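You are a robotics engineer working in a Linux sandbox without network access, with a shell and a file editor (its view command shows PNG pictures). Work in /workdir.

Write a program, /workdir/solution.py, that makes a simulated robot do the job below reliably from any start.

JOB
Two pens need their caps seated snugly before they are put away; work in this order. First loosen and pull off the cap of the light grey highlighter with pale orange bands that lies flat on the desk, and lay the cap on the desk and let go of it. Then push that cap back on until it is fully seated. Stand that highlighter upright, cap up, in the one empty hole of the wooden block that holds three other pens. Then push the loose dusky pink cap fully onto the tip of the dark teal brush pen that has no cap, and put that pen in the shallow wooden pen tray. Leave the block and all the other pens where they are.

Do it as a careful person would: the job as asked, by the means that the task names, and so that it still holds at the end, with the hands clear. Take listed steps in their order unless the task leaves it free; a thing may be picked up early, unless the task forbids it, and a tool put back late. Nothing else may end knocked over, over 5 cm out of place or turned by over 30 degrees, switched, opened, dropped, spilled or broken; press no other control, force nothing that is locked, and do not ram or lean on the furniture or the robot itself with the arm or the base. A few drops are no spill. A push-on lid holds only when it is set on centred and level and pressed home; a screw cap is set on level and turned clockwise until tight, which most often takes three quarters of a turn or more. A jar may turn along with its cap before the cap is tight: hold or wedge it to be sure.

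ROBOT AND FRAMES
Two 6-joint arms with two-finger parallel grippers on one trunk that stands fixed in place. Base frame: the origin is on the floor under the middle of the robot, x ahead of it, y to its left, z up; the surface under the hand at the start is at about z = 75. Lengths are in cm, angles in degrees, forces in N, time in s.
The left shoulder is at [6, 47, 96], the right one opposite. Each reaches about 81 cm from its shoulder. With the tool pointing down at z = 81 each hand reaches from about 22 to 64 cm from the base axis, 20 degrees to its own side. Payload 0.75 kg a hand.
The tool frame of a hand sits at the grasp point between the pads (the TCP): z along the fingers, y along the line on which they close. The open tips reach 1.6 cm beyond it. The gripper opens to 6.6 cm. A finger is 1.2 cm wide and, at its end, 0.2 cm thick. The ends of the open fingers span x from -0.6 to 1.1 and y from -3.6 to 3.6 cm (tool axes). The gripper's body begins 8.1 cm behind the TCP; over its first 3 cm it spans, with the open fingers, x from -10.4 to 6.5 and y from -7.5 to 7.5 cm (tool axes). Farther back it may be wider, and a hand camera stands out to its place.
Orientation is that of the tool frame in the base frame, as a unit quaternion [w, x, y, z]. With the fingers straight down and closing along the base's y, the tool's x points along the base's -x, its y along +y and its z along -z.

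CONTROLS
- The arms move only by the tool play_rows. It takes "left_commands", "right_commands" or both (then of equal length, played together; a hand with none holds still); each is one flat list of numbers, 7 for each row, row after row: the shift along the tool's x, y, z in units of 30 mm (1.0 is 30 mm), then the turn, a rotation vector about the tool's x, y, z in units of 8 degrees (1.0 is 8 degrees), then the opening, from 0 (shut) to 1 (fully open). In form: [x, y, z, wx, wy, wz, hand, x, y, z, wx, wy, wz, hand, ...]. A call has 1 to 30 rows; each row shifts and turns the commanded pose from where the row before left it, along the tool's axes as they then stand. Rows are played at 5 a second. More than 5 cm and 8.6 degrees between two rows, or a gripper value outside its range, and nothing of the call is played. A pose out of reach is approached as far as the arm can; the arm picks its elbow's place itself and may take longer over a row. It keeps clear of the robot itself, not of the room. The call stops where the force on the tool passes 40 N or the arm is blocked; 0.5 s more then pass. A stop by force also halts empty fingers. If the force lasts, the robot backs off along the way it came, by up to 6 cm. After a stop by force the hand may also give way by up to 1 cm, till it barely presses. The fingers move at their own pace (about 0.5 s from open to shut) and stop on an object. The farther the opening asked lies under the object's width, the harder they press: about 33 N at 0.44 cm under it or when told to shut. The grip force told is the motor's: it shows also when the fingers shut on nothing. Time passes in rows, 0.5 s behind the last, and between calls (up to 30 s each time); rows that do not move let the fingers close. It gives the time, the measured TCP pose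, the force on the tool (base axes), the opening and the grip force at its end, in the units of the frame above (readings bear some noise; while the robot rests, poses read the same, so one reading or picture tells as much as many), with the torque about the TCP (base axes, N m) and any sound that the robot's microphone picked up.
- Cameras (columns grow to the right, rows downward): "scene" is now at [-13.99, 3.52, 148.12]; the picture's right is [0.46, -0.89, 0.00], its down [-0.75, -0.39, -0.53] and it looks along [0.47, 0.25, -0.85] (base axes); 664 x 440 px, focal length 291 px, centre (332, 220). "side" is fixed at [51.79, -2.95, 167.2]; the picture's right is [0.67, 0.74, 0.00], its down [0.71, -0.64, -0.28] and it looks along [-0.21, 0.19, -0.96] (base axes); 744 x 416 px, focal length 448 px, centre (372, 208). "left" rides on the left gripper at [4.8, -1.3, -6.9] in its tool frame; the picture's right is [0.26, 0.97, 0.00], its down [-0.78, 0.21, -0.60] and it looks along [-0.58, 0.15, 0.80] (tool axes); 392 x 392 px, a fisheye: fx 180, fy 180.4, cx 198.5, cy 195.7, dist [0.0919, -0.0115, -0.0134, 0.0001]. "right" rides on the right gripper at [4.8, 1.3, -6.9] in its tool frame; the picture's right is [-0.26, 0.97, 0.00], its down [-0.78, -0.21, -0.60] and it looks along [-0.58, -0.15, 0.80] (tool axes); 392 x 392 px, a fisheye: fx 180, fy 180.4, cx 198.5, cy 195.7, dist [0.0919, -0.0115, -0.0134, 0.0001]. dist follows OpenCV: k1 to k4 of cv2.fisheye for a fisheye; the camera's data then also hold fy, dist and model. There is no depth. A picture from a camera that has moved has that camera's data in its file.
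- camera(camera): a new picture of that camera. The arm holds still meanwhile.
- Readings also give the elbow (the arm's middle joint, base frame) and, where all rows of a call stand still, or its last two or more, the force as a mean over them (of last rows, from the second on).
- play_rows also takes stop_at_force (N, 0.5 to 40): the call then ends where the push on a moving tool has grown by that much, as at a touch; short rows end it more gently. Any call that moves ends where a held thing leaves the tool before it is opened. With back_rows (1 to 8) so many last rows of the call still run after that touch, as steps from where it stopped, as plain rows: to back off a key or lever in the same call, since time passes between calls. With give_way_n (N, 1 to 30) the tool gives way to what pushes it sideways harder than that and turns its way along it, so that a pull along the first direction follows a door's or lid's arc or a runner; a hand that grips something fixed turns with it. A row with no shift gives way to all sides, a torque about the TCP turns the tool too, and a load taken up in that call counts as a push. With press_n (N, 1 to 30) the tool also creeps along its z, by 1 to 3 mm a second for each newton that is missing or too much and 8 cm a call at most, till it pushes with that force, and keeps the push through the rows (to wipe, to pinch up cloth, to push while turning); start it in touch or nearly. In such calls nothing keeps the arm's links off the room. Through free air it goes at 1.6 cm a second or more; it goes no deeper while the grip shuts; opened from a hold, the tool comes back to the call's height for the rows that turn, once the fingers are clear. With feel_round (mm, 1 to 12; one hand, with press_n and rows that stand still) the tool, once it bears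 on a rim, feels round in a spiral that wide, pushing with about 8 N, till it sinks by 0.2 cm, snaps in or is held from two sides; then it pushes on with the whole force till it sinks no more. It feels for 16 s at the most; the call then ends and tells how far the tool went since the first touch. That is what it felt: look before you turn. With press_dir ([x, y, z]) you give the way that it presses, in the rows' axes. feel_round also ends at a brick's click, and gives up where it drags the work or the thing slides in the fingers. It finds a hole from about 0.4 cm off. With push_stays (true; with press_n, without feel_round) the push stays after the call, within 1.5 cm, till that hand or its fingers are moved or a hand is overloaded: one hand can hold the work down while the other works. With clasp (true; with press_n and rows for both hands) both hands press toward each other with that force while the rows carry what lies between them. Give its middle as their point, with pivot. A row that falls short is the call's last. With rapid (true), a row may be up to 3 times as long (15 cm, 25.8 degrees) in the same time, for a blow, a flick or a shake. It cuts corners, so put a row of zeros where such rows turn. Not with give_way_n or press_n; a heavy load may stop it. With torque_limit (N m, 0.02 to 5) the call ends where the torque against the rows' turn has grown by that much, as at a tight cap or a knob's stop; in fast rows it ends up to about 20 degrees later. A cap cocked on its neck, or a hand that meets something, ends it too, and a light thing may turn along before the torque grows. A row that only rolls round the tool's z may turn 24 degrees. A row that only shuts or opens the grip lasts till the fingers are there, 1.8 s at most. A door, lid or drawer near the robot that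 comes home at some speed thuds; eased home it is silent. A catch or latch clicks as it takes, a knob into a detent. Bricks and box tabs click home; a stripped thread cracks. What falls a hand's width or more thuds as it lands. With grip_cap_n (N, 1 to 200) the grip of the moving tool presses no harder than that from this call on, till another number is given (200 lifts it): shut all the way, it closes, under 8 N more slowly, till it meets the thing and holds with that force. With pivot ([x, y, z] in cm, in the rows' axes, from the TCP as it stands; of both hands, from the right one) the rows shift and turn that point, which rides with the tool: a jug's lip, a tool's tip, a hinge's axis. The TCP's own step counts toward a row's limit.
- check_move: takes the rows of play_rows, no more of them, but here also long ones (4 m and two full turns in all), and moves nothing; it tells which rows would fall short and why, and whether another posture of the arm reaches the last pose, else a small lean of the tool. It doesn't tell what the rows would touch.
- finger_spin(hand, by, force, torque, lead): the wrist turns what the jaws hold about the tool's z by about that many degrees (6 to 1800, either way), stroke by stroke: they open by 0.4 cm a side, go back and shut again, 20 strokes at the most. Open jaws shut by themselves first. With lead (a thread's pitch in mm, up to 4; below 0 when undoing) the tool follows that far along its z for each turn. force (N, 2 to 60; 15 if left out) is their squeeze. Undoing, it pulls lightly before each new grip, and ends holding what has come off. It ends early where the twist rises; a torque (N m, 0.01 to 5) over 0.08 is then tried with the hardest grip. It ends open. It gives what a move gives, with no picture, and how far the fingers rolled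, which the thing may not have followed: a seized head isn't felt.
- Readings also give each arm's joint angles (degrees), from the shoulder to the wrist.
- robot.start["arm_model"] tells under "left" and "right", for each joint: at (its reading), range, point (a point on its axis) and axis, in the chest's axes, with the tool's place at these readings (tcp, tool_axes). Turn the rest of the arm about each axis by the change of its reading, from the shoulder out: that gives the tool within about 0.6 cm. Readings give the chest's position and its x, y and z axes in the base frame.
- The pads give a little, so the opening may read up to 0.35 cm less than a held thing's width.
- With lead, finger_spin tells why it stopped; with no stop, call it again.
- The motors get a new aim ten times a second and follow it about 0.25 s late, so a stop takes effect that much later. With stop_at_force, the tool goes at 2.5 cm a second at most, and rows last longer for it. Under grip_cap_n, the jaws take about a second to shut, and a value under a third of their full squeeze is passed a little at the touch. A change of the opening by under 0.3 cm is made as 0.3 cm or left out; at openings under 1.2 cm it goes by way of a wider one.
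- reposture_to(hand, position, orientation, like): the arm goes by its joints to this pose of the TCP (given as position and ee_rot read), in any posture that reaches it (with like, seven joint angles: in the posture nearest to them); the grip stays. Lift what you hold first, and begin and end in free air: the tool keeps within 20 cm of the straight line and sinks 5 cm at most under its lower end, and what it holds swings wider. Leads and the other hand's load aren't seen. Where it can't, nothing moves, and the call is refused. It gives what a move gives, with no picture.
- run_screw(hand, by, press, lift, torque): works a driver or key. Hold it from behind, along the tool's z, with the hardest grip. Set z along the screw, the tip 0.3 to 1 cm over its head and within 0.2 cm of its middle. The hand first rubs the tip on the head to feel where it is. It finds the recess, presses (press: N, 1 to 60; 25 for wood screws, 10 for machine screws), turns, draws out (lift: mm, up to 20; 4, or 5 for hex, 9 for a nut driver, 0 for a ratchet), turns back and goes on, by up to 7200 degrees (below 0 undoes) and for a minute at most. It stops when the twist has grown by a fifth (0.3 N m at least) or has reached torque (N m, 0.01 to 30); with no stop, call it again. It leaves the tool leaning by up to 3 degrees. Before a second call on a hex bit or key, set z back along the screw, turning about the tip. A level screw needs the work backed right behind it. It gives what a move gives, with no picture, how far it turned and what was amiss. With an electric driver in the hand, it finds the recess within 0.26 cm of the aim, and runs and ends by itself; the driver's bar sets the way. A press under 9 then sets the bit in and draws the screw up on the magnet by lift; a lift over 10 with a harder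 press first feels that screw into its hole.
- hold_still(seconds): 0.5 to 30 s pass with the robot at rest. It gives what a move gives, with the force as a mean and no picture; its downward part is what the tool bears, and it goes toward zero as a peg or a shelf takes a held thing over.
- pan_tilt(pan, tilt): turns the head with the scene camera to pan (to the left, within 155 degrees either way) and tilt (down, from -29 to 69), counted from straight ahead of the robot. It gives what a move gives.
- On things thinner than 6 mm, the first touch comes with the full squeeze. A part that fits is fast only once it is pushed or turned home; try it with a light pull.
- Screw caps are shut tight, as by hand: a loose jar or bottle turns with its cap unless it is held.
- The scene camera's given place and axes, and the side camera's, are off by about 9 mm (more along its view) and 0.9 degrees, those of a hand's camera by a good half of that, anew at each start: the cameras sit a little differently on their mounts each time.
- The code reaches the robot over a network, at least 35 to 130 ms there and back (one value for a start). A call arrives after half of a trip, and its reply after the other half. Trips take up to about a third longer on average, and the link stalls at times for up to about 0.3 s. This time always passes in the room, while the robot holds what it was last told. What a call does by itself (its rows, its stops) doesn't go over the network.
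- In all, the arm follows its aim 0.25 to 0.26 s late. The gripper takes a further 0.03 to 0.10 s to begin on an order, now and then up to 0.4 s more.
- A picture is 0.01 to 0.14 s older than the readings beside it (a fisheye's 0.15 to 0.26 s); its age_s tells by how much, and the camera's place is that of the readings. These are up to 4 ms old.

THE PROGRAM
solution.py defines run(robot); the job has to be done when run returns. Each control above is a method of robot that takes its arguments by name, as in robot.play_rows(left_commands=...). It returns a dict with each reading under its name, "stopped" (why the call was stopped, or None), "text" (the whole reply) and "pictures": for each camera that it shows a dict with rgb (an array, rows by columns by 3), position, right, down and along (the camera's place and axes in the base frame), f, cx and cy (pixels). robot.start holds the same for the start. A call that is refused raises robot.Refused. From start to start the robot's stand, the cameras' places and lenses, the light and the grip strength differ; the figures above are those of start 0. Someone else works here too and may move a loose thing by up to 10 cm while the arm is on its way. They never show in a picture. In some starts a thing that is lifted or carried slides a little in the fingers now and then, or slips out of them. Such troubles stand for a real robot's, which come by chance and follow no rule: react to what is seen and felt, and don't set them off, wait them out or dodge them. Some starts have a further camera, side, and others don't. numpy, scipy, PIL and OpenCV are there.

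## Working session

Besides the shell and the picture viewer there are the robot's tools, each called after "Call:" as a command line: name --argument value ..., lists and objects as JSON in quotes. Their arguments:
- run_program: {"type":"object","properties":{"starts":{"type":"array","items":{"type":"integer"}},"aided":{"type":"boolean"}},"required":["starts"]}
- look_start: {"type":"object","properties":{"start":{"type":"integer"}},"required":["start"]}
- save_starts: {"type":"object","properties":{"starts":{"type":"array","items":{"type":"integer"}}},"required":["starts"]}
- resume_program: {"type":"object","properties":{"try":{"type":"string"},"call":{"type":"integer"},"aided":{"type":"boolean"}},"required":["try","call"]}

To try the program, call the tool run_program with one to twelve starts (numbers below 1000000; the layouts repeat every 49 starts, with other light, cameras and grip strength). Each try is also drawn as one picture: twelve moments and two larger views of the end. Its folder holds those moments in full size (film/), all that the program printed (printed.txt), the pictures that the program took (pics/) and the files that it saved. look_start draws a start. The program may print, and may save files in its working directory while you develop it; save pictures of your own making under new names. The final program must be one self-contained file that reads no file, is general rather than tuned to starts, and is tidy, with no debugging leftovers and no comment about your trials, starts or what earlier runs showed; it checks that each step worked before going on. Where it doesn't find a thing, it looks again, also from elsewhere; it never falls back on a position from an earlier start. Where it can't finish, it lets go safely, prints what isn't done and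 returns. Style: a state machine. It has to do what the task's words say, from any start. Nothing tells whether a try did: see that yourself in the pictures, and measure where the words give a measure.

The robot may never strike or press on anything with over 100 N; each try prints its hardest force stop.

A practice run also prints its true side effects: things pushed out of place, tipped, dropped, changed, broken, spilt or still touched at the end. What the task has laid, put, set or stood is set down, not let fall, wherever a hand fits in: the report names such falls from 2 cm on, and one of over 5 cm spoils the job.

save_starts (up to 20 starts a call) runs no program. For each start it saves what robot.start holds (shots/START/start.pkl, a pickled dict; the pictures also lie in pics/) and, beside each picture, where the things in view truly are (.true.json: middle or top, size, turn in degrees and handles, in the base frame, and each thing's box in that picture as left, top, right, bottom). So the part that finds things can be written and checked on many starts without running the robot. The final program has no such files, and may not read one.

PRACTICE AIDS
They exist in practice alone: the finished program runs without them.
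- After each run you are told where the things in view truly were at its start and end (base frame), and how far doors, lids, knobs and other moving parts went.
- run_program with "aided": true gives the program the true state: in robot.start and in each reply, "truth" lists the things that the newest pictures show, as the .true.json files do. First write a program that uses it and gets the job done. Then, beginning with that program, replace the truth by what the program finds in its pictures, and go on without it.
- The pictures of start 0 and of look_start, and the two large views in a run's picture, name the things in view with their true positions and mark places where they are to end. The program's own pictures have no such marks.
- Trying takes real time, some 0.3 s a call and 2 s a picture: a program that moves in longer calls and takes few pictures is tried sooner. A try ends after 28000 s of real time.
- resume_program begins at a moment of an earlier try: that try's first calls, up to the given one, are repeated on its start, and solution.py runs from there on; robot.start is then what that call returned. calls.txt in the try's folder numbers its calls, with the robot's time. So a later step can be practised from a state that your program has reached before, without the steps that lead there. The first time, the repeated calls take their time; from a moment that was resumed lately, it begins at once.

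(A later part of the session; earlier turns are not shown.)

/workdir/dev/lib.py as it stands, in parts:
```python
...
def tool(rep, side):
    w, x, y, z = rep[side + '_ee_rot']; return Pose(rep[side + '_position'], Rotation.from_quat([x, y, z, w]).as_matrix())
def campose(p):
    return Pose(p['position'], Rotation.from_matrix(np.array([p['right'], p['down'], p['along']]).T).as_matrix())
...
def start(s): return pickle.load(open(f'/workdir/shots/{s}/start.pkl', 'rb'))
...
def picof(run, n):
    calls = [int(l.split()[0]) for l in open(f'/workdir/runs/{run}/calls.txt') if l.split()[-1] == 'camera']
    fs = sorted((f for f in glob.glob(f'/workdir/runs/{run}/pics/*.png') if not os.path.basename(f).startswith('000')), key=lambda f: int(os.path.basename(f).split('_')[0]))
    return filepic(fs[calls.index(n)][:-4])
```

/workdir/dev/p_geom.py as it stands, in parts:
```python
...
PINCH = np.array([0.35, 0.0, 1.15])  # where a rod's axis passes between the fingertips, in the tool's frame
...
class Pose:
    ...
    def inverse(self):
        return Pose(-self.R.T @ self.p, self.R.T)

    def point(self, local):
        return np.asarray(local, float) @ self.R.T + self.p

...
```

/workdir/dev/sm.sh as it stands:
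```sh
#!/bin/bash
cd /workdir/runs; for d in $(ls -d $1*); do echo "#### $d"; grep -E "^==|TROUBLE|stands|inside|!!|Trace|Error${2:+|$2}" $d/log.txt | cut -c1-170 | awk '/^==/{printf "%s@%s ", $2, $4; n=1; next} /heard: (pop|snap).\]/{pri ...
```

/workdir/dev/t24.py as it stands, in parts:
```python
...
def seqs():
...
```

```bash
cd /workdir/dev; ./sm.sh 038 'pinch brush'
```

```text
#### 038_start103
prepare@0 survey@4 uncap@6 pop' lay_cap@59 recap@75 snap stand@127 
  stands 164 held 0.06 [ 0.07  0.05 -0.01]
  stands 193 free 0.57 [ 0.24 -0.14 -0.02]
clear@193 survey@196 cap_brush@198 
  pinch brush pen left 4.0 hold at -1.60 y 0.00 deep -0.00 lean 10.0 yaw 0.0 roll 10
snap put_in_tray@276 
  inside None [0.73 0.86] true [33.6, 13.9, 76.1] y-70.0 t90
clear@300 survey@301 review@303 inspect@303 
  stands 307 free 0.59 [ 0.15 -0.06  0.04]
  stands 308 free 0.6 [ 0.26 -0.09  0.03]
clear@308 
#### 038_start1480
prepare@0 survey@4 uncap@6 pop' lay_cap@55 recap@75 snap stand@131 
  stands 169 held 0.04 [-0.07  0.11 -0.  ]
  stands 190 free 0.57 [0.09 0.13 0.01]
clear@190 survey@193 cap_brush@195 
  pinch brush pen left 19.7 hold at -4.00 y 0.00 deep -0.00 lean 28.0 yaw 0.0 roll 0
  pinch brush pen left 13.0 hold at -2.20 y 0.00 deep -0.00 lean 10.0 yaw 0.0 roll 0
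snap put_in_tray@300 
  inside None [0.68 1.01] true [33.8, 8.7, 76.1] y-110.0 t90
clear@325 survey@326 review@328 inspect@328 
  stands 332 free 0.56 [0.06 0.01 0.05]
  stands 333 free 0.55 [0.05 0.02 0.03]
clear@333 
#### 038_start255
prepare@0 survey@4 uncap@6 pop' lay_cap@59 recap@75 snap stand@130 
  stands 169 held 0.02 [-0.08 -0.01  0.05]
  stands 192 free 0.57 [ 0.22 -0.11 -0.01]
clear@192 survey@195 cap_brush@197 
  pinch brush pen left 4.3 hold at -1.60 y 0.00 deep -0.00 lean 10.0 yaw 0.0 roll 10
snap put_in_tray@275 
  inside None [0.7  0.78] true [32.6, 8.4, 76.1] y110.0 t90
clear@296 survey@298 review@300 inspect@300 
  stands 304 free 0.64 [ 0.22 -0.16  0.05]
  stands 305 free 0.62 [ 0.23 -0.17 -0.01]
clear@305 
#### 038_start27
prepare@0 survey@4 uncap@6 pop' lay_cap@60 recap@77 snap stand@140 
  stands 177 held 0.04 [ 0.1  -0.13  0.03]
  stands 202 free 0.55 [-0.    0.02  0.07]
clear@202 survey@206 cap_brush@208 
  pinch brush pen left 19.8 hold at -4.00 y 0.00 deep -0.00 lean 28.0 yaw 0.0 roll 0
  pinch brush pen left 12.9 hold at -2.20 y 0.00 deep -0.00 lean 28.0 yaw 0.0 roll 10
snap put_in_tray@318 
  inside None [0.89 0.94] true [33.5, 9.1, 76.1] y-69.0 t90
clear@342 survey@343 review@345 inspect@345 
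  stands 349 free 0.58 [0.15 0.01 0.07]
  stands 350 free 0.56 [0.22 0.05 0.02]
clear@350 
#### 038_start271828
prepare@0 survey@4 uncap@6 pop' lay_cap@57 recap@74 snap stand@128 
  stands 167 held 0.06 [-0.    0.07 -0.  ]
  stands 196 free 0.57 [ 0.15 -0.05 -0.02]
clear@196 survey@200 cap_brush@202 
  pinch brush pen left 7.4 hold at -1.60 y 0.00 deep -0.00 lean 10.0 yaw 0.0 roll 10
snap put_in_tray@278 
  inside None [0.83 0.95] true [33.5, 9.0, 76.1] y-70.0 t90
clear@302 survey@303 review@305 inspect@305 
  stands 309 free 0.57 [ 0.18 -0.03  0.03]
  stands 310 free 0.54 [ 0.23 -0.06  0.  ]
clear@310 
#### 038_start414213
prepare@0 survey@4 uncap@6 pop' lay_cap@57 recap@75 snap stand@143 
  stands 183 held 0.07 [-0.16  0.1   0.02]
  stands 211 free 0.64 [ 0.01 -0.08  0.01]
clear@211 survey@214 cap_brush@216 
  pinch brush pen left 6.9 hold at -1.60 y 0.00 deep -0.00 lean 10.0 yaw 0.0 roll 10
snap put_in_tray@298 
  inside None [0.79 0.51] true [33.7, 8.7, 76.1] y-69.0 t90
clear@319 survey@320 review@322 inspect@322 
  stands 326 free 0.62 [ 0.06 -0.03  0.02]
  stands 327 free 0.6 [ 0.08 -0.06  0.02]
clear@327 
#### 038_start90210
prepare@0 survey@4 uncap@6 pop' lay_cap@59 recap@78 snap stand@137 
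  stands 175 held 0.05 [-0.08  0.12 -0.02]
  stands 200 free 0.69 [0.09 0.1  0.05]
clear@200 survey@204 cap_brush@206 
  pinch brush pen left 19.9 hold at -4.00 y 0.00 deep -0.00 lean 28.0 yaw 0.0 roll 0
  pinch brush pen left 18.2 hold at -2.20 y 0.00 deep -0.00 lean 28.0 yaw 0.0 roll 0
snap put_in_tray@326 
  inside None [0.78 0.98] true [33.4, 9.0, 76.1] y-70.0 t90
clear@350 survey@351 review@353 inspect@353 
  stands 357 free 0.68 [0.07 0.13 0.05]
  stands 358 free 0.68 [0.09 0.14 0.11]
clear@358 
#### 038_start918273
prepare@0 survey@4 uncap@6 pop' lay_cap@59 recap@79 snap stand@136 
  stands 175 held 0.02 [ 0.05 -0.02 -0.01]
  stands 200 free 0.65 [ 0.03  0.01 -0.02]
clear@200 survey@203 cap_brush@205 
  pinch brush pen left 20.0 hold at -4.00 y 0.00 deep -0.00 lean 28.0 yaw 0.0 roll 0
  pinch brush pen left 18.6 hold at -2.20 y 0.00 deep -0.00 lean 28.0 yaw 0.0 roll 0
snap put_in_tray@347 
  TROUBLE 379 the brush pen does not go down into the tray
recover@379 clear@399 survey@399 put_in_tray@401 
  pinch brush pen left 17.4 hold at -2.20 y 0.00 deep -0.00 lean 28.0 yaw 0.0 roll 0
  inside None [0.83 0.79] true [33.4, 8.9, 76.1] y-70.0 t90
clear@442 survey@443 review@445 inspect@445 
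  stands 449 free 0.68 [0.1  0.03 0.01]
  stands 450 free 0.67 [0.09 0.02 0.01]
clear@450 
```

```bash
cd /workdir/runs/038_start918273; awk '/^== cap_brush/,/^== recover/' log.txt | grep -v "SEE" | cut -c1-200 | awk 'NR>28' | head -190
```

```text
   move 234 l err [ 0.2  -0.07  0.32] 0.6deg at [48.49 34.58 79.28]
   move 236 l err [ 0.16 -0.01  0.22] 0.5deg at [48.64 34.59 82.5 ]
   look 237 [0.89]
      l w 5.48 bias [-0.22  0.05  0.2 ] [-0.12 -1.57  0.05]
  recognised brush pen False [47.43 35.8  75.5 ] hd -59.7 el -0.0 true [47.6, 35.4, 75.5] y27.0 t90
   travel 240 l to [48.9  33.29 83.5 ] err [-0.23 -0.1  -0.12] margin 22 [  7.  20. 113.  39.  37.  98.]
   look 241 [0.89]
      l w 5.48 bias [-0.27 -0.36 -0.32] [ 1.14 -0.67 -0.56]
  recognised brush pen False [47.39 35.04 75.5 ] hd -61.0 el -0.0 true [47.6, 35.4, 75.5] y27.0 t90
  pinch brush pen left 18.6 hold at -2.20 y 0.00 deep -0.00 lean 28.0 yaw 0.0 roll 0
   move 244 l err [-0.17 -0.01 -0.05] 0.4deg at [48.63 32.5  78.95]
   look 245 [0.89]
      l w 4.48 bias [-0.47 -0.09 -0.45] [ 0.82 -0.04 -0.54]
   move 247 l err [-0.14 -0.05 -0.09] 0.3deg at [48.71 32.44 76.71]
   look 248 [0.84]
      l w 2.78 bias [-0.51  0.03 -0.5 ] [ 0.77  0.31 -0.6 ]
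   move 249 l err [-0.09  0.   -0.02] 0.1deg at [48.78 32.49 76.48]
   move 250 l err [-0.02 -0.04  0.7 ] 0.2deg at [48.85 32.45 76.1 ]
   move 253 l err [ 0.12 -0.06  0.03] 0.3deg at [48.65 32.18 80.59]
   look 254 [0.77]
      l w 0.88 bias [-0.51  0.03 -0.5 ] [ 0.77  0.31 -0.6 ] hold at -1.95 y -0.05 deep 0.24 lean 26.0 yaw -0.0 true [47.4, 35.0, 80.1] y26.0 t89
   travel 257 r to [38.38 -1.1  83.64] err [-0.09 -0.6  -0.39] margin 30 [  64.   40.   77.  -31.   55. -100.]
   look 258 [0.91]
      r w 5.46 bias [ 0.75 -1.16  0.44] [ 2.83  0.73 -0.12]
  recognised pink cap False [37.51 -2.93 75.64] hd 179.9 el -0.0 true [35.6, -3.0, 75.6] y-90.0 t91
  pinch pink cap right 20.0 hold at 2.80 y 0.00 deep -0.00 lean 28.0 yaw 0.0 roll 0
   move 261 r err [-0.07 -0.18 -0.32] 0.4deg at [37.03 -3.11 78.82]
   look 262 [0.89]
      r w 4.46 bias [ 0.71 -1.17  0.41] [2.71 0.09 0.11]
   move 265 r err [ 0.04 -0.06  0.01] 0.1deg at [37.15 -2.99 76.95]
   look 266 [0.8]
      r w 2.76 bias [ 0.67 -1.15  0.41] [ 2.35 -0.48  0.75]
   move 267 r err [-0.03 -0.03 -0.11] 0.4deg at [37.08 -2.98 76.53]
   move 268 r err [-0.01 -0.16  0.19] 0.3deg at [37.11 -3.11 75.73]
   move 271 r err [ 0.01 -0.11 -0.2 ] 0.4deg at [37.22 -3.35 80.02]
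   look 272 [0.63]
      r w 1.2 bias [ 0.67 -1.15  0.41] [ 2.35 -0.48  0.75] hold at 2.67 y -0.03 deep 0.02 lean 26.0 yaw -0.2 true [35.7, -3.5, 79.9] y-89.0 t91
  meeting [ 38. -14.  84.] hd -90.0 el 0.0 ups [-0.87 -0.    0.5 ] [0.26 0.   0.97]
   travel 273 r to [ 36.44 -18.54  94.14] err [-0.04  0.28 -0.44] margin 39 [  56.    6.  110.  -31.   54. -108.]
   travel 277 l to [ 37.77 -12.05  84.08] err [ 0.52 -0.1   0.15] margin 19 [  72.   51.   73.  -89.   38. -144.]
   travel 280 r to [ 38.76 -22.52  86.92] err [0.24 0.09 0.4 ] margin 48 [ 22.  19. 105.  34.  63.  97.]
   look 282 [0.72, 0.7, 0.75]
      l w 0.88 bias [ 0.98  0.66 -0.63] [-0.4   2.17  0.52] hold at -1.87 y -0.06 deep 0.23 lean 21.1 yaw -0.0 true [36.6, -9.9, 83.6] y-8.0 t90
      r w 1.2 bias [ 0.67  1.16 -0.04] [-1.57  1.55  0.62] hold at 2.66 y -0.04 deep 0.04 lean 25.3 yaw 0.3 true [39.2, -21.9, 87.1] y-1.0 t90
  MISFIT [4.31 4.81 7.4  0.  ] true gap 5.27
   move 285 r err [0.12 0.04 0.17] 0.5deg at [ 36.33 -21.7   84.82]
   look 287 [0.69, 0.72, 0.52, 0.48]
      l w 0.88 bias [ 0.98  0.94 -0.6 ] [-0.74  2.48  1.96] hold at -1.90 y -0.05 deep 0.31 lean 21.7 yaw 0.1 true [36.6, -9.9, 83.7] y-8.0 t90
      r w 1.2 bias [ 0.78  1.21 -0.29] [-1.11  0.94  0.19] hold at 2.67 y -0.04 deep 0.02 lean 25.9 yaw 0.4 true [35.3, -21.7, 84.7] y-7.0 t86
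  MISFIT [4.44 0.89 2.6  1.  ] true gap 4.41
   move 288 r err [-0.03 -0.08 -0.02] 0.2deg at [ 36.03 -21.89  84.11]
   look 290 [0.7, 0.71, 0.56, 0.49]
      l w 0.88 bias [ 0.97  0.91 -0.62] [-0.87  2.39  2.26] hold at -1.89 y -0.05 deep 0.31 lean 21.7 yaw 0.1 true [36.6, -9.9, 83.7] y-8.0 t90
      r w 1.2 bias [ 0.75  1.21 -0.27] [-1.13  0.53  0.18] hold at 2.66 y -0.04 deep 0.03 lean 25.8 yaw 0.4 true [34.9, -21.9, 83.7] y-9.0 t87
  MISFIT [4.68 0.09 0.87 1.  ] true gap 4.62
   move 293 r err [ 0.07 -0.08 -0.01] 0.1deg at [ 36.3  -20.42  84.09]
   look 295 [0.72, 0.71, 0.57, 0.43]
      l w 0.88 bias [ 0.94  0.9  -0.62] [-0.96  2.57  2.51] hold at -2.15 y -0.06 deep 0.27 lean 22.2 yaw 0.1 true [36.6, -9.9, 83.7] y-8.0 t90
      r w 1.2 bias [ 0.73  1.2  -0.28] [-1.02  0.3  -0.06] hold at 2.66 y -0.04 deep 0.05 lean 26.2 yaw 0.6 true [35.2, -20.4, 83.7] y-9.0 t88
  MISFIT [2.97 0.1  1.02 1.  ] true gap 3.09
   move 298 r err [ 0.27 -0.46 -0.14] 0.7deg at [ 36.62 -19.71  83.97]
   look 300 [0.7, 0.65, 0.57, 0.42]
      l w 0.88 bias [ 0.98  0.93 -0.57] [-0.93  2.74  2.43] hold at -2.17 y -0.06 deep 0.24 lean 22.1 yaw 0.0 true [37.1, -9.6, 83.7] y-7.0 t90
      r w 1.2 bias [ 0.79  1.17 -0.29] [-0.91  0.52 -0.22] hold at 2.63 y -0.03 deep 0.10 lean 27.0 yaw 0.6 true [35.5, -19.6, 83.6] y-10.0 t89
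  MISFIT [2.49 0.24 1.01 1.  ] true gap 2.63
   move 303 r err [-0.05  0.1   0.04] 0.3deg at [ 36.72 -20.07  84.19]
   look 305 [0.71, 0.65, 0.61, 0.45]
      l w 0.88 bias [ 0.96  0.94 -0.61] [-0.92  2.52  2.38] hold at -2.15 y -0.06 deep 0.24 lean 22.0 yaw 0.0 true [36.8, -9.8, 83.7] y-7.0 t90
      r w 1.2 bias [ 0.77  1.21 -0.3 ] [-1.06  0.49  0.03] hold at 2.63 y -0.02 deep 0.10 lean 27.1 yaw 0.5 true [35.6, -20.1, 83.7] y-9.0 t89
  MISFIT [2.73 0.31 0.07 1.  ] true gap 2.87
   move 308 r err [0.06 0.11 0.13] 0.4deg at [ 36.45 -20.45  84.35]
   look 310 [0.72, 0.71, 0.58, 0.43]
      l w 0.88 bias [ 0.94  0.89 -0.65] [-0.94  2.6   2.41] hold at -2.17 y -0.06 deep 0.25 lean 22.2 yaw 0.0 true [36.7, -9.9, 83.8] y-8.0 t90
      r w 1.2 bias [ 0.72  1.23 -0.27] [-1.06  0.36 -0.03] hold at 2.66 y -0.03 deep 0.04 lean 26.6 yaw 0.4 true [35.3, -20.5, 83.9] y-8.0 t90
  MISFIT [3.08 0.15 0.61 1.  ] true gap 3.19
   move 313 r err [ 0.02 -0.04 -0.02] 0.1deg at [ 36.35 -20.65  84.2 ]
   look 315 [0.72, 0.72, 0.55, 0.43]
      l w 0.88 bias [ 0.91  0.88 -0.67] [-0.97  2.77  2.49] hold at -2.21 y -0.06 deep 0.29 lean 22.5 yaw 0.1 true [36.7, -9.9, 83.8] y-8.0 t90
      r w 1.2 bias [ 0.67  1.23 -0.27] [-0.98  0.29 -0.2 ] hold at 2.67 y -0.04 deep 0.05 lean 26.3 yaw 0.5 true [35.2, -20.7, 83.8] y-8.0 t89
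  MISFIT [3.23 0.06 0.14 1.  ] true gap 3.4
   move 318 r err [-0.04 -0.09 -0.09] 0.4deg at [ 36.39 -19.58  84.11]
   look 320 [0.72, 0.7, 0.62, 0.41]
      l w 0.88 bias [ 0.95  1.05 -0.64] [-1.34  3.4   3.43] hold at -2.60 y -0.06 deep 0.28 lean 23.8 yaw 0.2 true [36.7, -9.9, 83.8] y-7.0 t90
      r w 1.04 bias [ 0.79  1.26 -0.4 ] [-0.57 -0.15 -0.9 ] hold at 2.69 y 0.07 deep 0.10 lean 27.6 yaw 0.5 true [35.3, -19.4, 84.0] y-9.0 t89
  MISFIT [1.59 0.14 3.22 1.  ] true gap 2.1
   move 323 r err [ 0.09  0.02 -0.12] 0.2deg at [ 36.51 -19.96  83.88]
   look 325 [0.72, 0.69, 0.59, 0.41]
      l w 0.88 bias [ 0.88  1.   -0.73] [-1.35  3.87  3.28] hold at -2.92 y -0.06 deep 0.27 lean 24.8 yaw 0.3 true [36.7, -9.9, 83.8] y-8.0 t90
      r w 1.04 bias [ 0.67  1.31 -0.4 ] [-0.48 -0.02 -1.24] hold at 2.69 y 0.06 deep 0.11 lean 27.1 yaw 0.5 true [35.4, -20.0, 83.6] y-8.0 t92
  MISFIT [1.88 0.24 0.59 1.  ] true gap 2.69
   move 327 r err [ 0.03 -0.    0.07] 0.2deg at [ 36.39 -20.55  84.09]
   look 329 [0.71, 0.69, 0.59, 0.43]
      l w 0.88 bias [ 0.82  1.02 -0.81] [-1.09  4.5   2.77] hold at -3.20 y -0.06 deep 0.27 lean 26.0 yaw 0.5 true [36.7, -9.9, 83.8] y-8.0 t90
      r w 1.04 bias [ 0.61  1.36 -0.44] [-0.27  0.71 -1.51] hold at 2.70 y 0.06 deep 0.11 lean 27.0 yaw 0.4 true [35.3, -20.5, 83.9] y-8.0 t92
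  MISFIT [2.2  0.13 1.31 1.  ] true gap 3.19
   move 331 r err [ 0.03 -0.03 -0.05] 0.5deg at [ 36.52 -19.45  84.03]
   look 333 [0.7, 0.7, 0.66, 0.41]
      l w 0.88 bias [ 0.87  1.02 -0.73] [-1.16  4.81  2.92] hold at -3.40 y -0.05 deep 0.23 lean 26.6 yaw 0.6 true [36.7, -9.9, 83.9] y-8.0 t90
      r w 1.04 bias [ 0.68  1.3  -0.42] [-0.04  0.68 -1.9 ] hold at 2.70 y 0.06 deep 0.10 lean 26.6 yaw 0.3 true [35.3, -19.2, 83.8] y-8.0 t90
  MISFIT [0.65 0.03 0.17 1.  ] true gap 1.91
  !! 340 play_rows None ['heard: snap']
   look 344 [0.68, 0.7, 0.69, 0.42]
      l w 0.88 bias [ 0.94  1.02 -0.62] [-1.45  4.47  3.55] hold at -3.36 y -0.07 deep 0.16 lean 28.8 yaw 0.8 true [35.9, -10.8, 84.2] y-10.0 t91
      r w 1.04 bias [ 0.78  1.23 -0.39] [-0.06 -0.04 -1.84] hold at 2.69 y 0.05 deep 0.08 lean 27.0 yaw 0.5 true [34.9, -18.3, 84.1] y-7.0 t91
  MISFIT [-1.27  0.04  2.73  1.  ] true gap 0.07
   move 347 r err [-0.23  0.02 -0.07] 0.3deg at [ 36.84 -20.91  90.11]
== put_in_tray call 347 t 712.3 cpu 62
   travel 348 r to [ 29.65 -42.    98.85] err [-0.01  0.48 -0.22] margin 48 [ 12. -20. 122.   1.  78.  12.]
  lane [ 4.35  8.71 -0.46] hd 20.0 el 0.0 [0.87 1.01]
   travel 352 l to [35.09 10.54 83.3 ] err [ 0.39 -0.07  0.08] margin 29 [40. 41. 75. 24. 80. 54.]
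   look 353 [0.5, 0.61]
      l w 0.88 bias [-0.61  0.38 -1.13] [ 1.34 -2.02  2.64] hold at -2.09 y -0.06 deep 0.31 lean 24.8 yaw -0.1 true [38.2, 11.0, 82.6] y-70.0 t89
  TRAY 353 True [32.89 16.89 76.6 ] hd -180.0 el 0.0 0.5
   move 355 l err [0.11 0.16 0.1 ] 0.6deg at [30.6   9.11 80.75]
   look 356 [0.38, 0.59]
      l w 0.88 bias [-0.42  0.44 -1.27] [ 2.84 -3.05  2.98] hold at -2.07 y -0.05 deep 0.29 lean 24.6 yaw 0.0 true [32.4, 9.0, 79.3] y-70.0 t91
  TRAY 356 True [33.4  16.87 76.6 ] hd 179.9 el 0.0 0.38
   move 358 l err [ 0.09 -0.05 -0.08] 0.4deg at [31.06  8.87 79.15]
   look 359 [0.36, 0.59]
      l w 0.88 bias [-0.42  0.5  -1.31] [ 3.76 -3.7   3.13] hold at -2.07 y -0.05 deep 0.28 lean 24.7 yaw -0.1 true [33.0, 8.8, 77.4] y-70.0 t90
  TRAY 359 False [33.4  16.85 76.6 ] hd 179.7 el 0.0 0.36
   move 360 l err [0.07 0.04 0.08] 0.1deg at [31.01  8.95 78.3 ]
   look 361 [0.38, 0.58]
      l w 0.88 bias [-0.41  0.6  -1.45] [ 4.28 -4.7   3.23] hold at -2.07 y -0.08 deep 0.24 lean 25.4 yaw -0.1 true [32.9, 8.8, 76.5] y-71.0 t89
  TRAY 361 False [33.39 16.81 76.6 ] hd 179.6 el 0.0 0.38
   move 363 l err [ 0.04 -0.09  0.13] 0.3deg at [30.95  8.8  78.01]
   move 364 l err [ 0.17 -0.35  0.78] 0.8deg at [31.08  8.54 78.  ]
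  rests brush pen 1.69
   move 366 l err [-0.06 -0.07 -0.2 ] 0.3deg at [30.85  8.82 83.18]
   look 367 [0.36, 0.57]
      l w 0.88 bias [-0.33  0.54 -1.49] [ 3.21 -2.92  3.12] hold at -2.06 y -0.05 deep 0.26 lean 26.7 yaw -0.1 true [32.6, 8.5, 81.3] y-70.0 t89
  TRAY 367 True [33.5  16.93 76.6 ] hd 179.9 el 0.0 0.36
   move 369 l err [-0.06 -0.02 -0.04] 0.5deg at [31.    8.95 80.56]
   look 370 [0.39, 0.59]
      l w 0.88 bias [-0.5   0.53 -1.24] [ 3.13 -3.24  2.94] hold at -2.06 y -0.05 deep 0.25 lean 26.7 yaw -0.1 true [32.8, 8.8, 78.6] y-70.0 t90
  TRAY 370 True [33.44 16.9  76.6 ] hd 179.8 el 0.0 0.39
   move 371 l err [ 0.02 -0.05 -0.01] 0.1deg at [31.    8.9  79.18]
   look 372 [0.37, 0.58]
      l w 0.88 bias [-0.56  0.52 -1.15] [ 3.01 -2.81  3.04] hold at -2.07 y -0.05 deep 0.24 lean 27.2 yaw -0.1 true [32.8, 8.7, 77.5] y-70.0 t90
  TRAY 372 False [33.43 16.9  76.6 ] hd 179.9 el 0.0 0.37
   move 373 l err [ 0.01  0.07 -0.01] 0.1deg at [31.01  9.03 78.17]
   look 374 [0.39, 0.58]
      l w 0.88 bias [-0.71  0.43 -0.92] [ 2.15 -2.61  2.74] hold at -2.06 y -0.08 deep 0.21 lean 27.9 yaw -0.1 true [32.8, 8.8, 76.6] y-70.0 t90
  TRAY 374 False [33.42 16.92 76.6 ] hd 180.0 el 0.0 0.39
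   move 375 l err [ 0.03  0.01 -0.06] 0.2deg at [31.01  9.01 77.78]
   move 376 l err [-0.05 -0.06  0.4 ] 0.3deg at [30.93  8.94 77.38]
   move 377 l err [ 0.06 -0.27  0.84] 0.7deg at [31.04  8.73 77.38]
  rests brush pen 1.03
   move 379 l err [0.02 0.16 0.06] 0.1deg at [31.    9.16 83.4 ]
  TROUBLE 379 the brush pen does not go down into the tray
== recover call 379 t 796.2 cpu 78
```

```bash
cd /workdir/runs; for d in $(ls -d 0[23]*); do [ -f $d/log.txt ] || continue; r=$(awk '/^== put_in_tray/{p=1} /^== (recover|clear)/{p=0} p&&/rests/{printf "%s ", $NF} p&&/TRAY/{printf "(%s) ", $NF}' $d/log.txt); [ -n "$r" ] && echo "$d $r"; done | tail -75 | cut -c1-150
```

```text
033_start1480 (0.41) (0.41) (0.42) (0.41) 0.12 (0.52) 
033_start255 (0.21) (0.41) (0.43) (0.39) 1.25 (0.4) (0.42) (0.44) (0.43) 2.06 (0.26) (0.47) (0.44) (0.44) 1.45 (0.45) (0.48) (0.46) (0.5) 1.71 (0.32) 
033_start35 (0.25) (0.45) (0.42) (0.43) 0.48 (0.47) 
033_start39 (0.42) (0.38) (0.39) (0.38) 1.78 (0.38) (0.39) (0.4) (0.38) 1.35 (0.39) (0.37) (0.37) (0.4) 1.16 (0.34) (0.37) (0.38) (0.42) 0.07 (0.45) 
033_start40 (0.45) (0.42) (0.42) (0.43) 0.24 (0.48) 
033_start41 (0.4) (0.37) (0.38) (0.38) 0.16 (0.61) 
033_start43 (0.4) (0.4) (0.41) (0.41) 0.13 (0.46) 
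033_start44 (0.41) (0.41) (0.4) (0.4) -0.06 (0.66) (0.37) (0.36) (0.36) (0.38) -0.1 (0.62) (0.36) (0.36) (0.37) (0.39) -0.08 (0.62) (0.41) (0.38) (0.3
033_start46 (0.44) (0.43) (0.44) (0.45) 0.23 (0.51) 
033_start47 (0.43) (0.39) (0.39) (0.39) 0.08 (0.61) 
033_start52 (0.41) (0.47) (0.45) (0.48) 0.31 (0.51) 
033_start53 (0.52) (0.43) (0.46) (0.51) 0.34 (0.53) 
034_start1480 (0.46) (0.39) (0.36) (0.33) 0.21 (0.65) 
034_start255 (0.29) (0.46) (0.45) (0.44) 1.4 (0.4) (0.42) (0.44) (0.44) 0.92 (0.51) 
034_start39 (0.44) (0.39) (0.36) (0.36) 0.23 (0.58) 
034_start43 (0.41) (0.37) (0.33) (0.32) 0.15 (0.55) 
034_start44 (0.51) (0.46) (0.42) (0.41) -0.05 (0.66) 
034_start55 (0.63) (0.54) (0.53) (0.54) 0.05 (0.67) 
034_start56 (0.49) (0.46) (0.47) (0.46) 0.5 (0.59) 
035_start54 (0.42) (0.41) (0.43) (0.4) 0.18 (0.55) 
035_start57 (0.46) (0.42) (0.42) (0.44) 0.01 (0.55) 
035_start58 (0.57) (0.44) (0.41) (0.41) 0.02 (0.67) 
035_start59 (0.5) (0.45) (0.46) (0.48) 0.19 (0.6) 
035_start60 (0.5) (0.43) (0.41) (0.41) 0.2 (0.53) 
035_start61 (0.48) (0.49) (0.48) (0.5) 0.08 (0.62) 
035_start62 (0.48) (0.5) (0.52) (0.52) 0.03 (0.6) 
035_start63 (0.43) (0.39) (0.38) (0.37) 0.12 (0.45) 
038_start103 (0.48) (0.51) (0.5) (0.5) 0.14 (0.64) 
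038_start1480 (0.48) (0.41) (0.36) (0.34) 0.02 (0.63) 
038_start255 (0.45) (0.46) (0.45) (0.46) 0.23 (0.64) 
038_start27 (0.41) (0.41) (0.44) (0.48) 0.39 (0.54) 
038_start271828 (0.46) (0.46) (0.47) (0.48) 0.19 (0.6) 
038_start414213 (0.41) (0.44) (0.46) (0.43) 0.19 (0.57) 
038_start90210 (0.32) (0.38) (0.38) (0.38) 0.18 (0.45) 
038_start918273 (0.5) (0.38) (0.36) (0.38) 1.69 (0.36) (0.39) (0.37) (0.39) 1.03 (0.46) (0.39) (0.4) (0.4) 0.11 (0.5) 
```

```bash
cd /workdir/runs/038_start918273; ls look_35[3-9]* look_36* look_37* 2>/dev/null; sed -n 125,150p /workdir/dev/p_shape.py; python - <<'EOF'
import cv2, numpy as np
ims=[cv2.imread(f'look_{n}_l.jpg') for n in (353,356,361,374)]
cv2.imwrite('/workdir/m.png', np.vstack([np.hstack(ims[:2]), np.hstack(ims[2:])]))
EOF
```

```text
look_353_l.jpg
look_356_l.jpg
look_359_l.jpg
look_361_l.jpg
look_367_l.jpg
look_370_l.jpg
look_372_l.jpg
look_374_l.jpg
    pen = Rod([(0.4, PENS_ABOVE, 0.52, 0.55, DARK)])
    hole = Outline(rectangle(EX * empty, (0.7, 0.7), HOLLOW, 0.15), 1.5)
    return Group([(Outline(rectangle(np.zeros(3), BLOCK_HALF[:2], PALE, 0.25), 2.5), HERE, 1.0), (hole, HERE, 1.5)]
                 + [(pen, Pose(EX * x, turning(EX, UP)), 0.4) for x in HOLES if x != empty])


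def rim_shape(start, end, spacing):
    """The tray's rim, from where to where across it. Its origin is the middle of the rim."""
    edges = []
    for half, contrast in ((TRAY_HALF + 0.5, PALE), (TRAY_HALF, SHADE)):
        low, high = max(start, -half[1]), min(end, half[1])
        part = rectangle(EY * (low + high) / 2, (half[0], (high - low) / 2), contrast, 0.15)
        edges += [edge for edge in part if edge[0][1] != edge[1][1] or abs(edge[0][1]) > half[1] - 0.01]
    return Outline(edges, spacing)


WHOLE_RIM = rim_shape(-np.inf, np.inf, 8.0)


def tray_shape(lane):
    """The tray's rim, of which the part around the free lane of its floor counts most."""
    shape = Group([(WHOLE_RIM, HERE, 1.0), (rim_shape(*(lane + [-1.5, 1.5]), 4.0), HERE, 1.0)])
    shape.centre = EY * lane.mean()
    return shape
```

View /workdir/m.png

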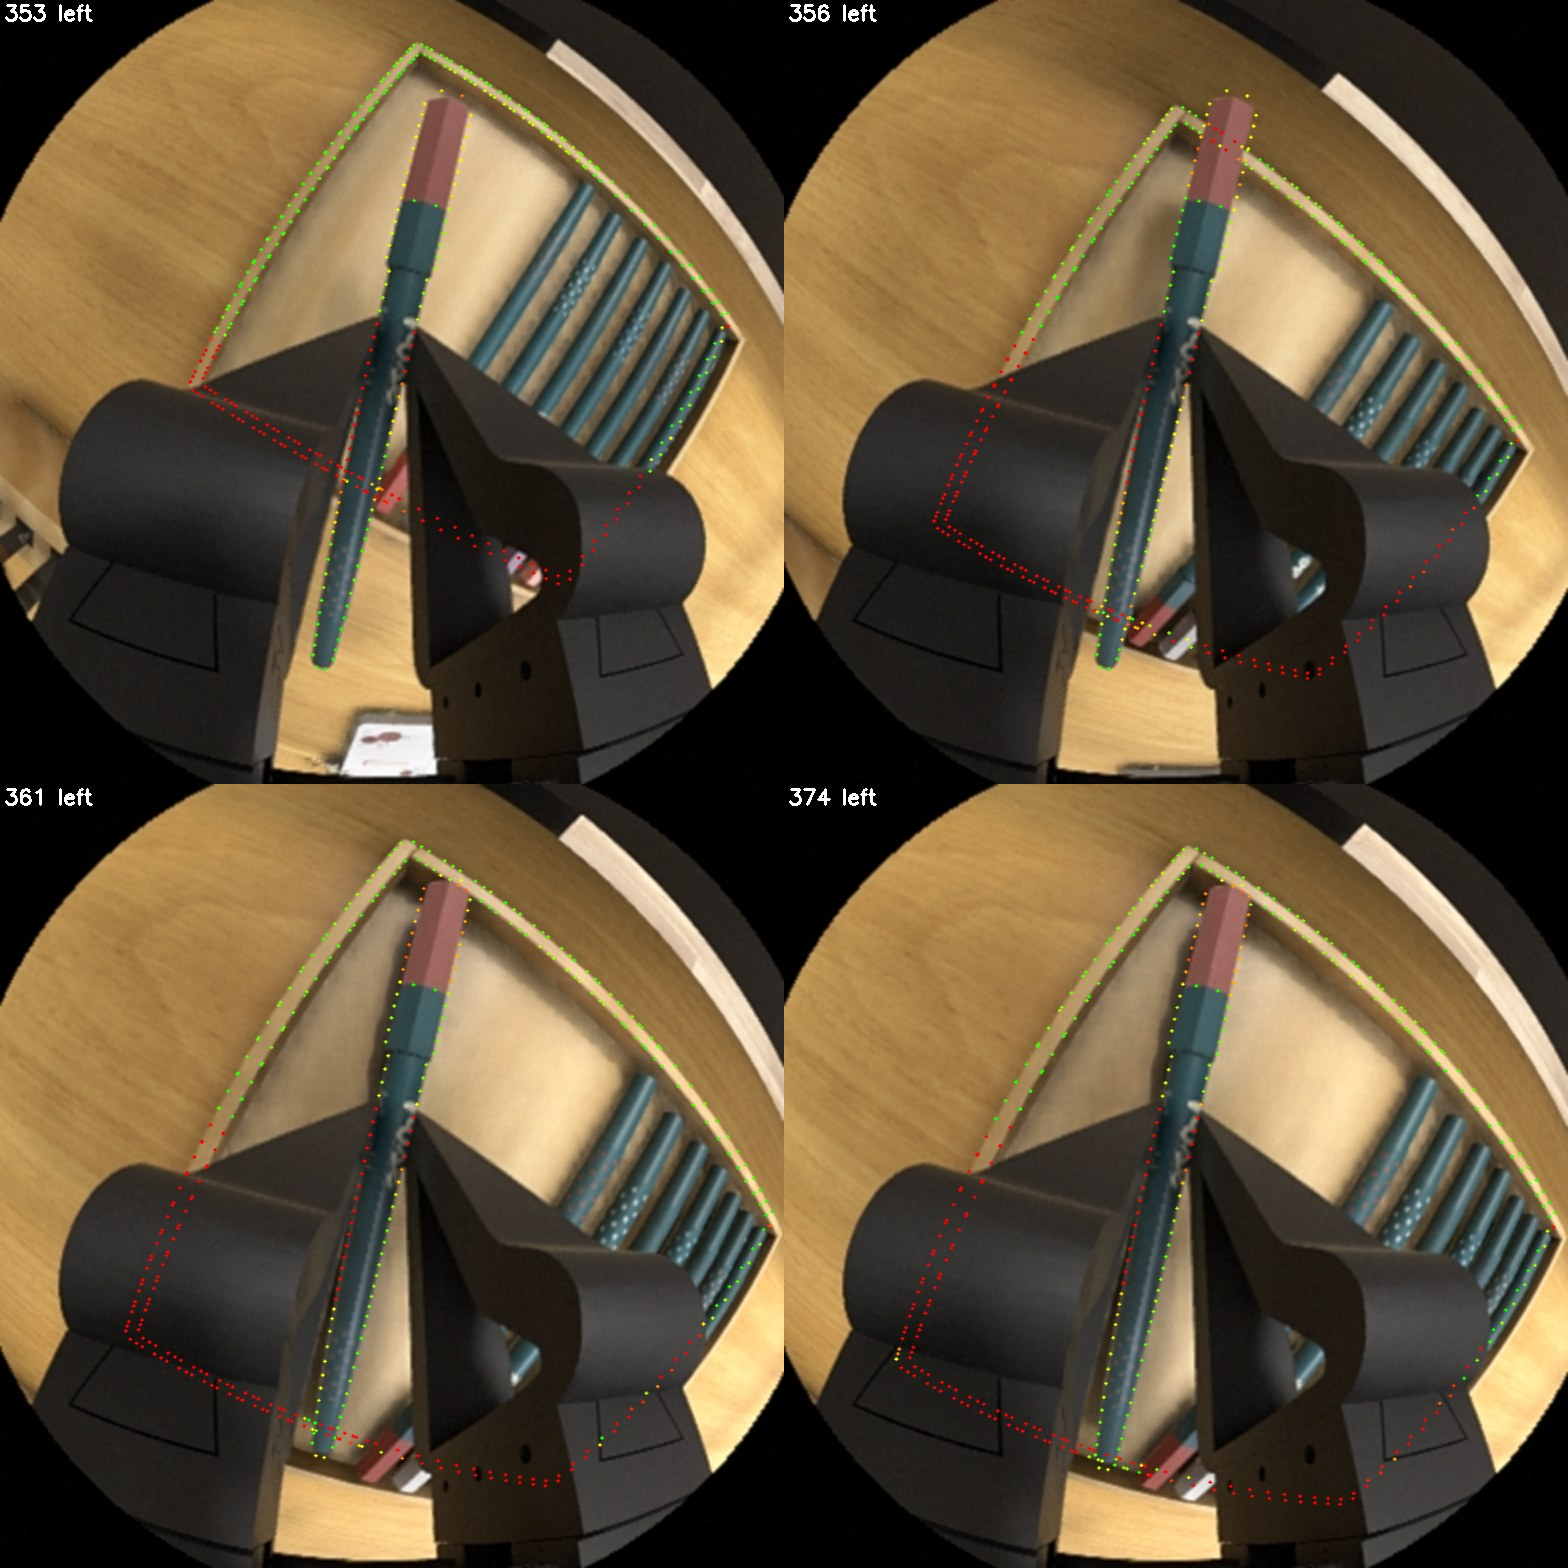

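```bash
cd /workdir/dev; grep -l "tray_shape\|Laying\|rim_shape" t*.py an*.py x*.py; for f in $(grep -l "Laying\|rim_shape" t*.py); do echo "--- $f"; cat $f | cut -c1-220; done; cat p_see.py | sed -n 1,400p | grep -n "def \|^class " 
```

```text
t21.py
t23.py
t24.py
--- t24.py
from lib import *
import re
from multiprocessing import Pool
from types import SimpleNamespace as NS
def num(s): return [float(x) for x in re.findall(r'-?\d+\.?\d*', s)]
def seqs():
    for d in sorted(glob.glob('/workdir/runs/0[23]*')):
        if not os.path.exists(d + '/log.txt'): continue
        L = open(d + '/log.txt').read().split('\n'); tray = hold = seq = None; state = ''
        for i, l in enumerate(L):
            if l.startswith('=='):
                state = l.split()[1]
                if seq and seq['looks']: yield seq
                seq = None
            m = re.match(r"  tray \(array\(\[\s*([-\d.]+)\s*,\s*([-\d.]+)\s*\]\), '\[\s*([-\d.]+)\s+([-\d.]+)\s+([-\d.]+)\s*\] hd ([-\d.]+)", l)
            if m: tray = [float(x) for x in m.groups()]
            if l.startswith('   look'): n = int(l.split()[1])
            m = re.match(r"      l w ([\d.]+) bias .* hold at ([-\d.]+) y .* lean ([-\d.]+) yaw [-\d.]+ true \[(.*)\]", l)
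            if m:
                if seq is not None: seq['looks'].append((n, float(m[1]), np.array(num(m[4]))))
                else: hold = (float(m[2]), float(m[3]))
            if l.startswith('  lane') and state == 'put_in_tray' and tray and hold:
                seq = dict(run=os.path.basename(d), tray=tray, hold=hold, looks=[])
class Arm2:
    side = 'left'
    hand = property(lambda s: s.pose * s.bias)
def setup(seq):
    st = start(0); nominal = tool(st, 'left').inverse() * campose(st['pictures']['left'])
    arm = Arm2(); arm.mount = nominal; arm.bias = HERE
    p0 = filepic(f"/workdir/runs/{seq['run']}/pics/000_left")
    calibrate(arm, [(p0, 6.6)])
    desk = Desk(); pen = desk.brush; pen.capped = True; arm.load = pen
    pen.hold = pen.first_hold = centred(hold_for(seq['hold'][0], 1, seq['hold'][1]), 0.1)
    t = seq['tray']; desk.tray.pose = level(t[2:5], t[5]); desk.lane = np.array(t[:2])
    return arm, desk, nominal
def parts(spec, lane):
    lo, hi = lane + [-1.5, 1.5]
    if spec == 'lane': return tray_shape(lo, hi, 3.0)
    if spec == 'full8': return tray_shape(-np.inf, np.inf, 8.0)
    if spec == 'full5': return tray_shape(-np.inf, np.inf, 5.0)
    if spec == 'both': return Group([(tray_shape(lo, hi, 4.0), HERE, 1.0), (tray_shape(-np.inf, np.inf, 8.0), HERE, 1.0)])
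    if spec == 'U': return tray_shape(*np.where(np.abs(lane) > 11, lane * 2, -np.sign(lane.mean()) * 11.5), 4.0)
def one(a):
    seq, spec = a
    arm, desk, nominal = setup(seq); desk.tray.shape = parts(spec, desk.lane)
    pic = [None]
    rig = NS(robot=NS(camera=lambda camera: {'pictures': {'left': pic[0]}}))
    lay = Laying(NS(rig=rig, desk=desk), arm); out = []; ims = []
    for k, (n, w, true) in enumerate(seq['looks'][:4]):
        pic[0] = picof(seq['run'], n); arm.pose = campose(pic[0]) * nominal.inverse(); arm.width = w
        try: look = lay.observe(k < 2)
        except Trouble as e: out.append(np.full(4, np.nan)); continue
        ty = min((16, 21, 26), key=lambda y: abs(y - lay.tray.p[1]))
        est = lay.tray.local((arm.hand * arm.load.hold).point(arm.load.forms[False][0].centre))
        if abs(lay.tray.R[0, 0] + 1) < 0.5: est = est * [-1, -1, 1]
        out.append(np.r_[est - (true - [33, ty, 76.6]), look.views[arm].rate(desk.tray.shape, lay.tray)])
        if SHOW: ims.append(overlay(look.views[arm], [(desk.tray.shape, lay.tray)], Z=2, text=f"{seq['run']} {n} {spec} {out[-1]}"))
    return np.array(out), ims
SHOW = False
if __name__ == '__main__':
    if len(sys.argv) > 2 and os.path.exists(sys.argv[1]): exec(open(sys.argv.pop(1)).read())
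    S = [s for s in seqs() if (s['run'], s['looks'][0][0]) not in (('033_start255', 446), ('033_start255', 507))]; specs = sys.argv[1:]
    R = Pool(4).map(one, [(s, spec) for s in S for spec in specs], 1)
    E = {spec: [] for spec in specs}
    for i, s in enumerate(S):
        row = R[i * len(specs):(i + 1) * len(specs)]
        for spec, r in zip(specs, row): E[spec].append(r[0][-1])
        print(f"{s['run']:18s}{s['looks'][0][0]:4d} {len(s['looks'])}", *(' '.join(f'{v:5.2f}' for v in r[0][-1]) + ' |' for r in row))
    for spec in specs:
        e = np.array(E[spec]); print(spec, 'mean', np.nanmean(e, 0), 'sd', np.nanstd(e, 0), 'max', np.nanmax(np.abs(e), 0), 'nan', np.isnan(e[:, 0]).sum())
5:def colour_features(rgb):
11:def likeness(seen, expected):
20:class Body:
23:    def __init__(self, pose, slack=(0,) * 6, parent=None):
27:    def place(self):
30:    def line(self):
33:    def offset(self):
38:class View:
41:    def __init__(self, picture, camera):
53:    def project(self, points):
65:    def pixels(self, points):
69:    def sample(image, pixels):
73:    def hide(self, points):
78:    def trace(self, shape, places, turns):
90:    def agreement(self, shape, places, turns):
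98:    def score(self, shape, places, turns):
106:    def rate(self, shape, pose):
109:    def climb(self, shape, pose, slack, pull=0.012, seeds=2000):
114:        def placed(offsets):
118:        def rated(offsets):
134:class Sight:
137:    def __init__(self, view, shape, body):
141:    def outline(self, pose):
145:    def measure(self, pose, reach):
163:    def linearised(self, bodies):
177:def fit(sights):
```

```bash
cd /workdir/dev; sed -n '/^def likeness/,/^class Sight/p' p_see.py
```

```text
def likeness(seen, expected):
    """From 0 to 1: whether a step in colour is of the expected kind and about as strong, or stronger."""
    size = (expected ** 2).sum(-1)
    along = (seen * expected).sum(-1) / size
    aside = (seen ** 2).sum(-1) - along ** 2 * size
    strength = np.clip(along, 0, 1)
    return np.maximum(1.15 * strength * (2 - strength) - 0.15, 0) * np.exp(-aside / (0.02 + 0.3 * size * strength))


class Body:
    """A pose that is to be estimated, in its parent's frame, and how far it may be off (cm and degrees)."""

    def __init__(self, pose, slack=(0,) * 6, parent=None):
        self.prior, self.pose, self.parent = pose, pose, parent
        self.slack = np.maximum(np.r_[slack[:3], rad(slack[3:])], 1e-4)

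    def place(self):
        return self.parent.place() * self.pose if self.parent else self.pose

    def line(self):
        return [self] + (self.parent.line() if self.parent else [])

    def offset(self):
        change = self.prior.inverse() * self.pose
        return np.r_[change.p, rotation_vector(change.R)]


class View:
    """One picture, with its lens and the body of its camera."""

    def __init__(self, picture, camera):
        self.camera, self.rgb = camera, picture["rgb"].astype(np.float32)
        self.focal = np.array([picture["f"], picture.get("fy", picture["f"])], np.float32)
        self.centre = np.array([picture["cx"], picture["cy"]], np.float32) - 0.5
        self.fisheye = picture.get("dist") if picture.get("model") == "fisheye" else None
        self.features = colour_features(cv2.GaussianBlur(self.rgb, (0, 0), 0.6))
        rows, columns = self.rgb.shape[:2]
        self.clear = np.zeros((rows, columns), np.float32)
        self.clear[2:-2, 2:-2] = 1
        if self.fisheye is not None:
            self.clear *= np.hypot(*(np.mgrid[:rows, :columns] - self.centre[::-1, None, None])) < 0.53 * rows

    def project(self, points):
        """Pixels of points in the camera's frame."""
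        flat, ahead = points[..., :2], points[..., 2:]
        if self.fisheye is None:
            return flat / np.maximum(ahead, 1e-3) * self.focal + self.centre
        off = np.sqrt((flat ** 2).sum(-1, keepdims=True)) + 1e-6
        angle = np.arctan2(off, ahead)
        square = np.minimum(angle * angle, 1.7)
        k1, k2, k3, k4 = self.fisheye
        bent = angle * (1 + square * (k1 + square * (k2 + square * (k3 + square * k4))))
        return flat * (bent / off) * self.focal + self.centre

    def pixels(self, points):
        return self.project(self.camera.place().local(points))

    @staticmethod
    def sample(image, pixels):
        """Values of an image at pixels that come as an array of three axes."""
        return cv2.remap(image, pixels.astype(np.float32), None, cv2.INTER_LINEAR)

    def hide(self, points):
        """Leaves out what lies behind the hull of some points."""
        hull = cv2.convexHull(np.round(np.clip(self.pixels(points), -2000, 2000)).astype(np.int32))
        cv2.fillConvexPoly(self.clear, hull, 0)

    def trace(self, shape, places, turns):
        """A shape's edge points at many poses: in its own frame, as pixels, their outward normals, probe depths."""
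        camera = self.camera.place()
        places, turns = camera.local(places).astype(np.float32), (camera.R.T @ turns).astype(np.float32)
        own, tangents = shape.edges(-np.einsum("ki,kij->kj", places, turns))
        points = own @ turns.transpose(0, 2, 1) + places[:, None]
        pixels = self.project(points)
        along = self.project(points + 0.05 * tangents @ turns.transpose(0, 2, 1)) - pixels
        along /= np.hypot(along[..., :1], along[..., 1:]) + 1e-6
        depths = shape.depth * self.focal[0] / np.linalg.norm(points, axis=-1)
        return own, pixels, along[..., ::-1] * np.float32([1, -1]), np.maximum(depths, 1.2 * shape.depth / 0.25)

    def agreement(self, shape, places, turns):
        """For many poses, how well each edge point shows, and whether it is in sight."""
        _, pixels, normals, depths = self.trace(shape, places, turns)
        inner, outer = pixels - normals * depths[..., None], pixels + normals * np.maximum(depths, 1.8)[..., None]
        clear = self.sample(self.clear, inner) * self.sample(self.clear, outer)
        step = self.sample(self.features, inner) - self.sample(self.features, outer)
        return likeness(step, shape.contrast) * clear, clear

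    def score(self, shape, places, turns):
        """For many poses, the share of a shape's outline that shows."""
        scores, worth = [], np.maximum(shape.weight, 0)
        for k in range(0, len(places), 1000):
            good, clear = self.agreement(shape, places[k:k + 1000], turns[k:k + 1000])
            scores.append(good @ shape.weight / (0.75 * clear @ worth + 0.25 * worth.sum()))
        return np.concatenate(scores)

    def rate(self, shape, pose):
        return float(self.score(shape, pose.p[None], pose.R[None])[0])

    def climb(self, shape, pose, slack, pull=0.012, seeds=2000):
        """The best match of a shape about a pose that may be off by some slack (cm and degrees): score, pose."""
        chance, slack = np.random.default_rng(0), Body(pose, slack).slack
        pivot = pose.point(shape.centre)

        def placed(offsets):
            turns = pose.R @ Rotation.from_rotvec(offsets[:, 3:]).as_matrix()
            return pivot + offsets[:, :3] @ pose.R.T - turns @ shape.centre, turns

        def rated(offsets):
            return self.score(shape, *placed(offsets)) - pull * ((offsets / slack) ** 2).sum(1)

        best = np.vstack([np.zeros(6), chance.normal(size=(seeds, 6)) * slack])
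        best = best[np.argsort(-rated(best))[:seeds // 80 + 4]]
        stride = np.minimum(slack, [1.5, 0.4, 0.6, 0.05, 0.08, 0.08])
        for size in np.geomspace(1.0, 0.08, 12):
            shape_of = (len(best), 14, 6)
            tried = best[:, None] + chance.normal(size=shape_of) * chance.uniform(size=shape_of) * stride * size
            tried[:, 0] = best
            scores = rated(tried.reshape(-1, 6)).reshape(len(best), -1)
            best, scores = tried[np.arange(len(best)), scores.argmax(1)], scores.max(1)
        places, turns = placed(best[[scores.argmax()]])
        return self.rate(shape, Pose(places[0], turns[0])), Pose(places[0], turns[0])


class Sight:
```

```bash
cd /workdir/dev; export OMP_NUM_THREADS=1; cat > t36.py <<'EOF'
from t24 import *
st = start(0); nominal = tool(st, 'left').inverse() * campose(st['pictures']['left'])
E = []
for s in seqs():
    if len(s['looks']) < 4: continue
    n, w, true = s['looks'][2]
    p = campose(picof(s['run'], n)) * nominal.inverse()
    E.append(true[2] - p.point(PINCH)[2]); print(s['run'][:3] + s['run'][9:], f'{E[-1]:.2f}', end=' | ')
print(); print(len(E), np.mean(E), np.std(E), np.min(E), np.max(E))
EOF
python t36.py
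```

```text
0331480 -0.03 | 033255 -0.17 | 033255 0.09 | 033255 -0.29 | 03335 0.09 | 03339 -0.25 | 03339 0.02 | 03340 -0.08 | 03341 0.04 | 03343 -0.66 | 03344 0.04 | 03344 0.07 | 03344 0.11 | 03344 0.14 | 03346 0.20 | 03347 -0.27 | 03352 -0.54 | 03353 -0.26 | 0341480 -0.38 | 034255 -0.43 | 03439 -0.58 | 03443 -0.33 | 03444 -0.02 | 03455 -0.22 | 03456 -0.86 | 03554 -0.43 | 03557 -0.30 | 03558 -0.18 | 03559 -0.18 | 03560 -0.34 | 03561 0.14 | 03562 -0.37 | 03563 -0.08 | 038103 -0.34 | 0381480 -0.01 | 038255 -0.72 | 03827 -0.58 | 038271828 -0.36 | 038414213 -0.17 | 03890210 0.04 | 038918273 -0.82 | 038918273 -0.67 | 
42 -0.23674386316842055 0.2771385308486772 -0.8645790725896063 0.1950927418453432
```

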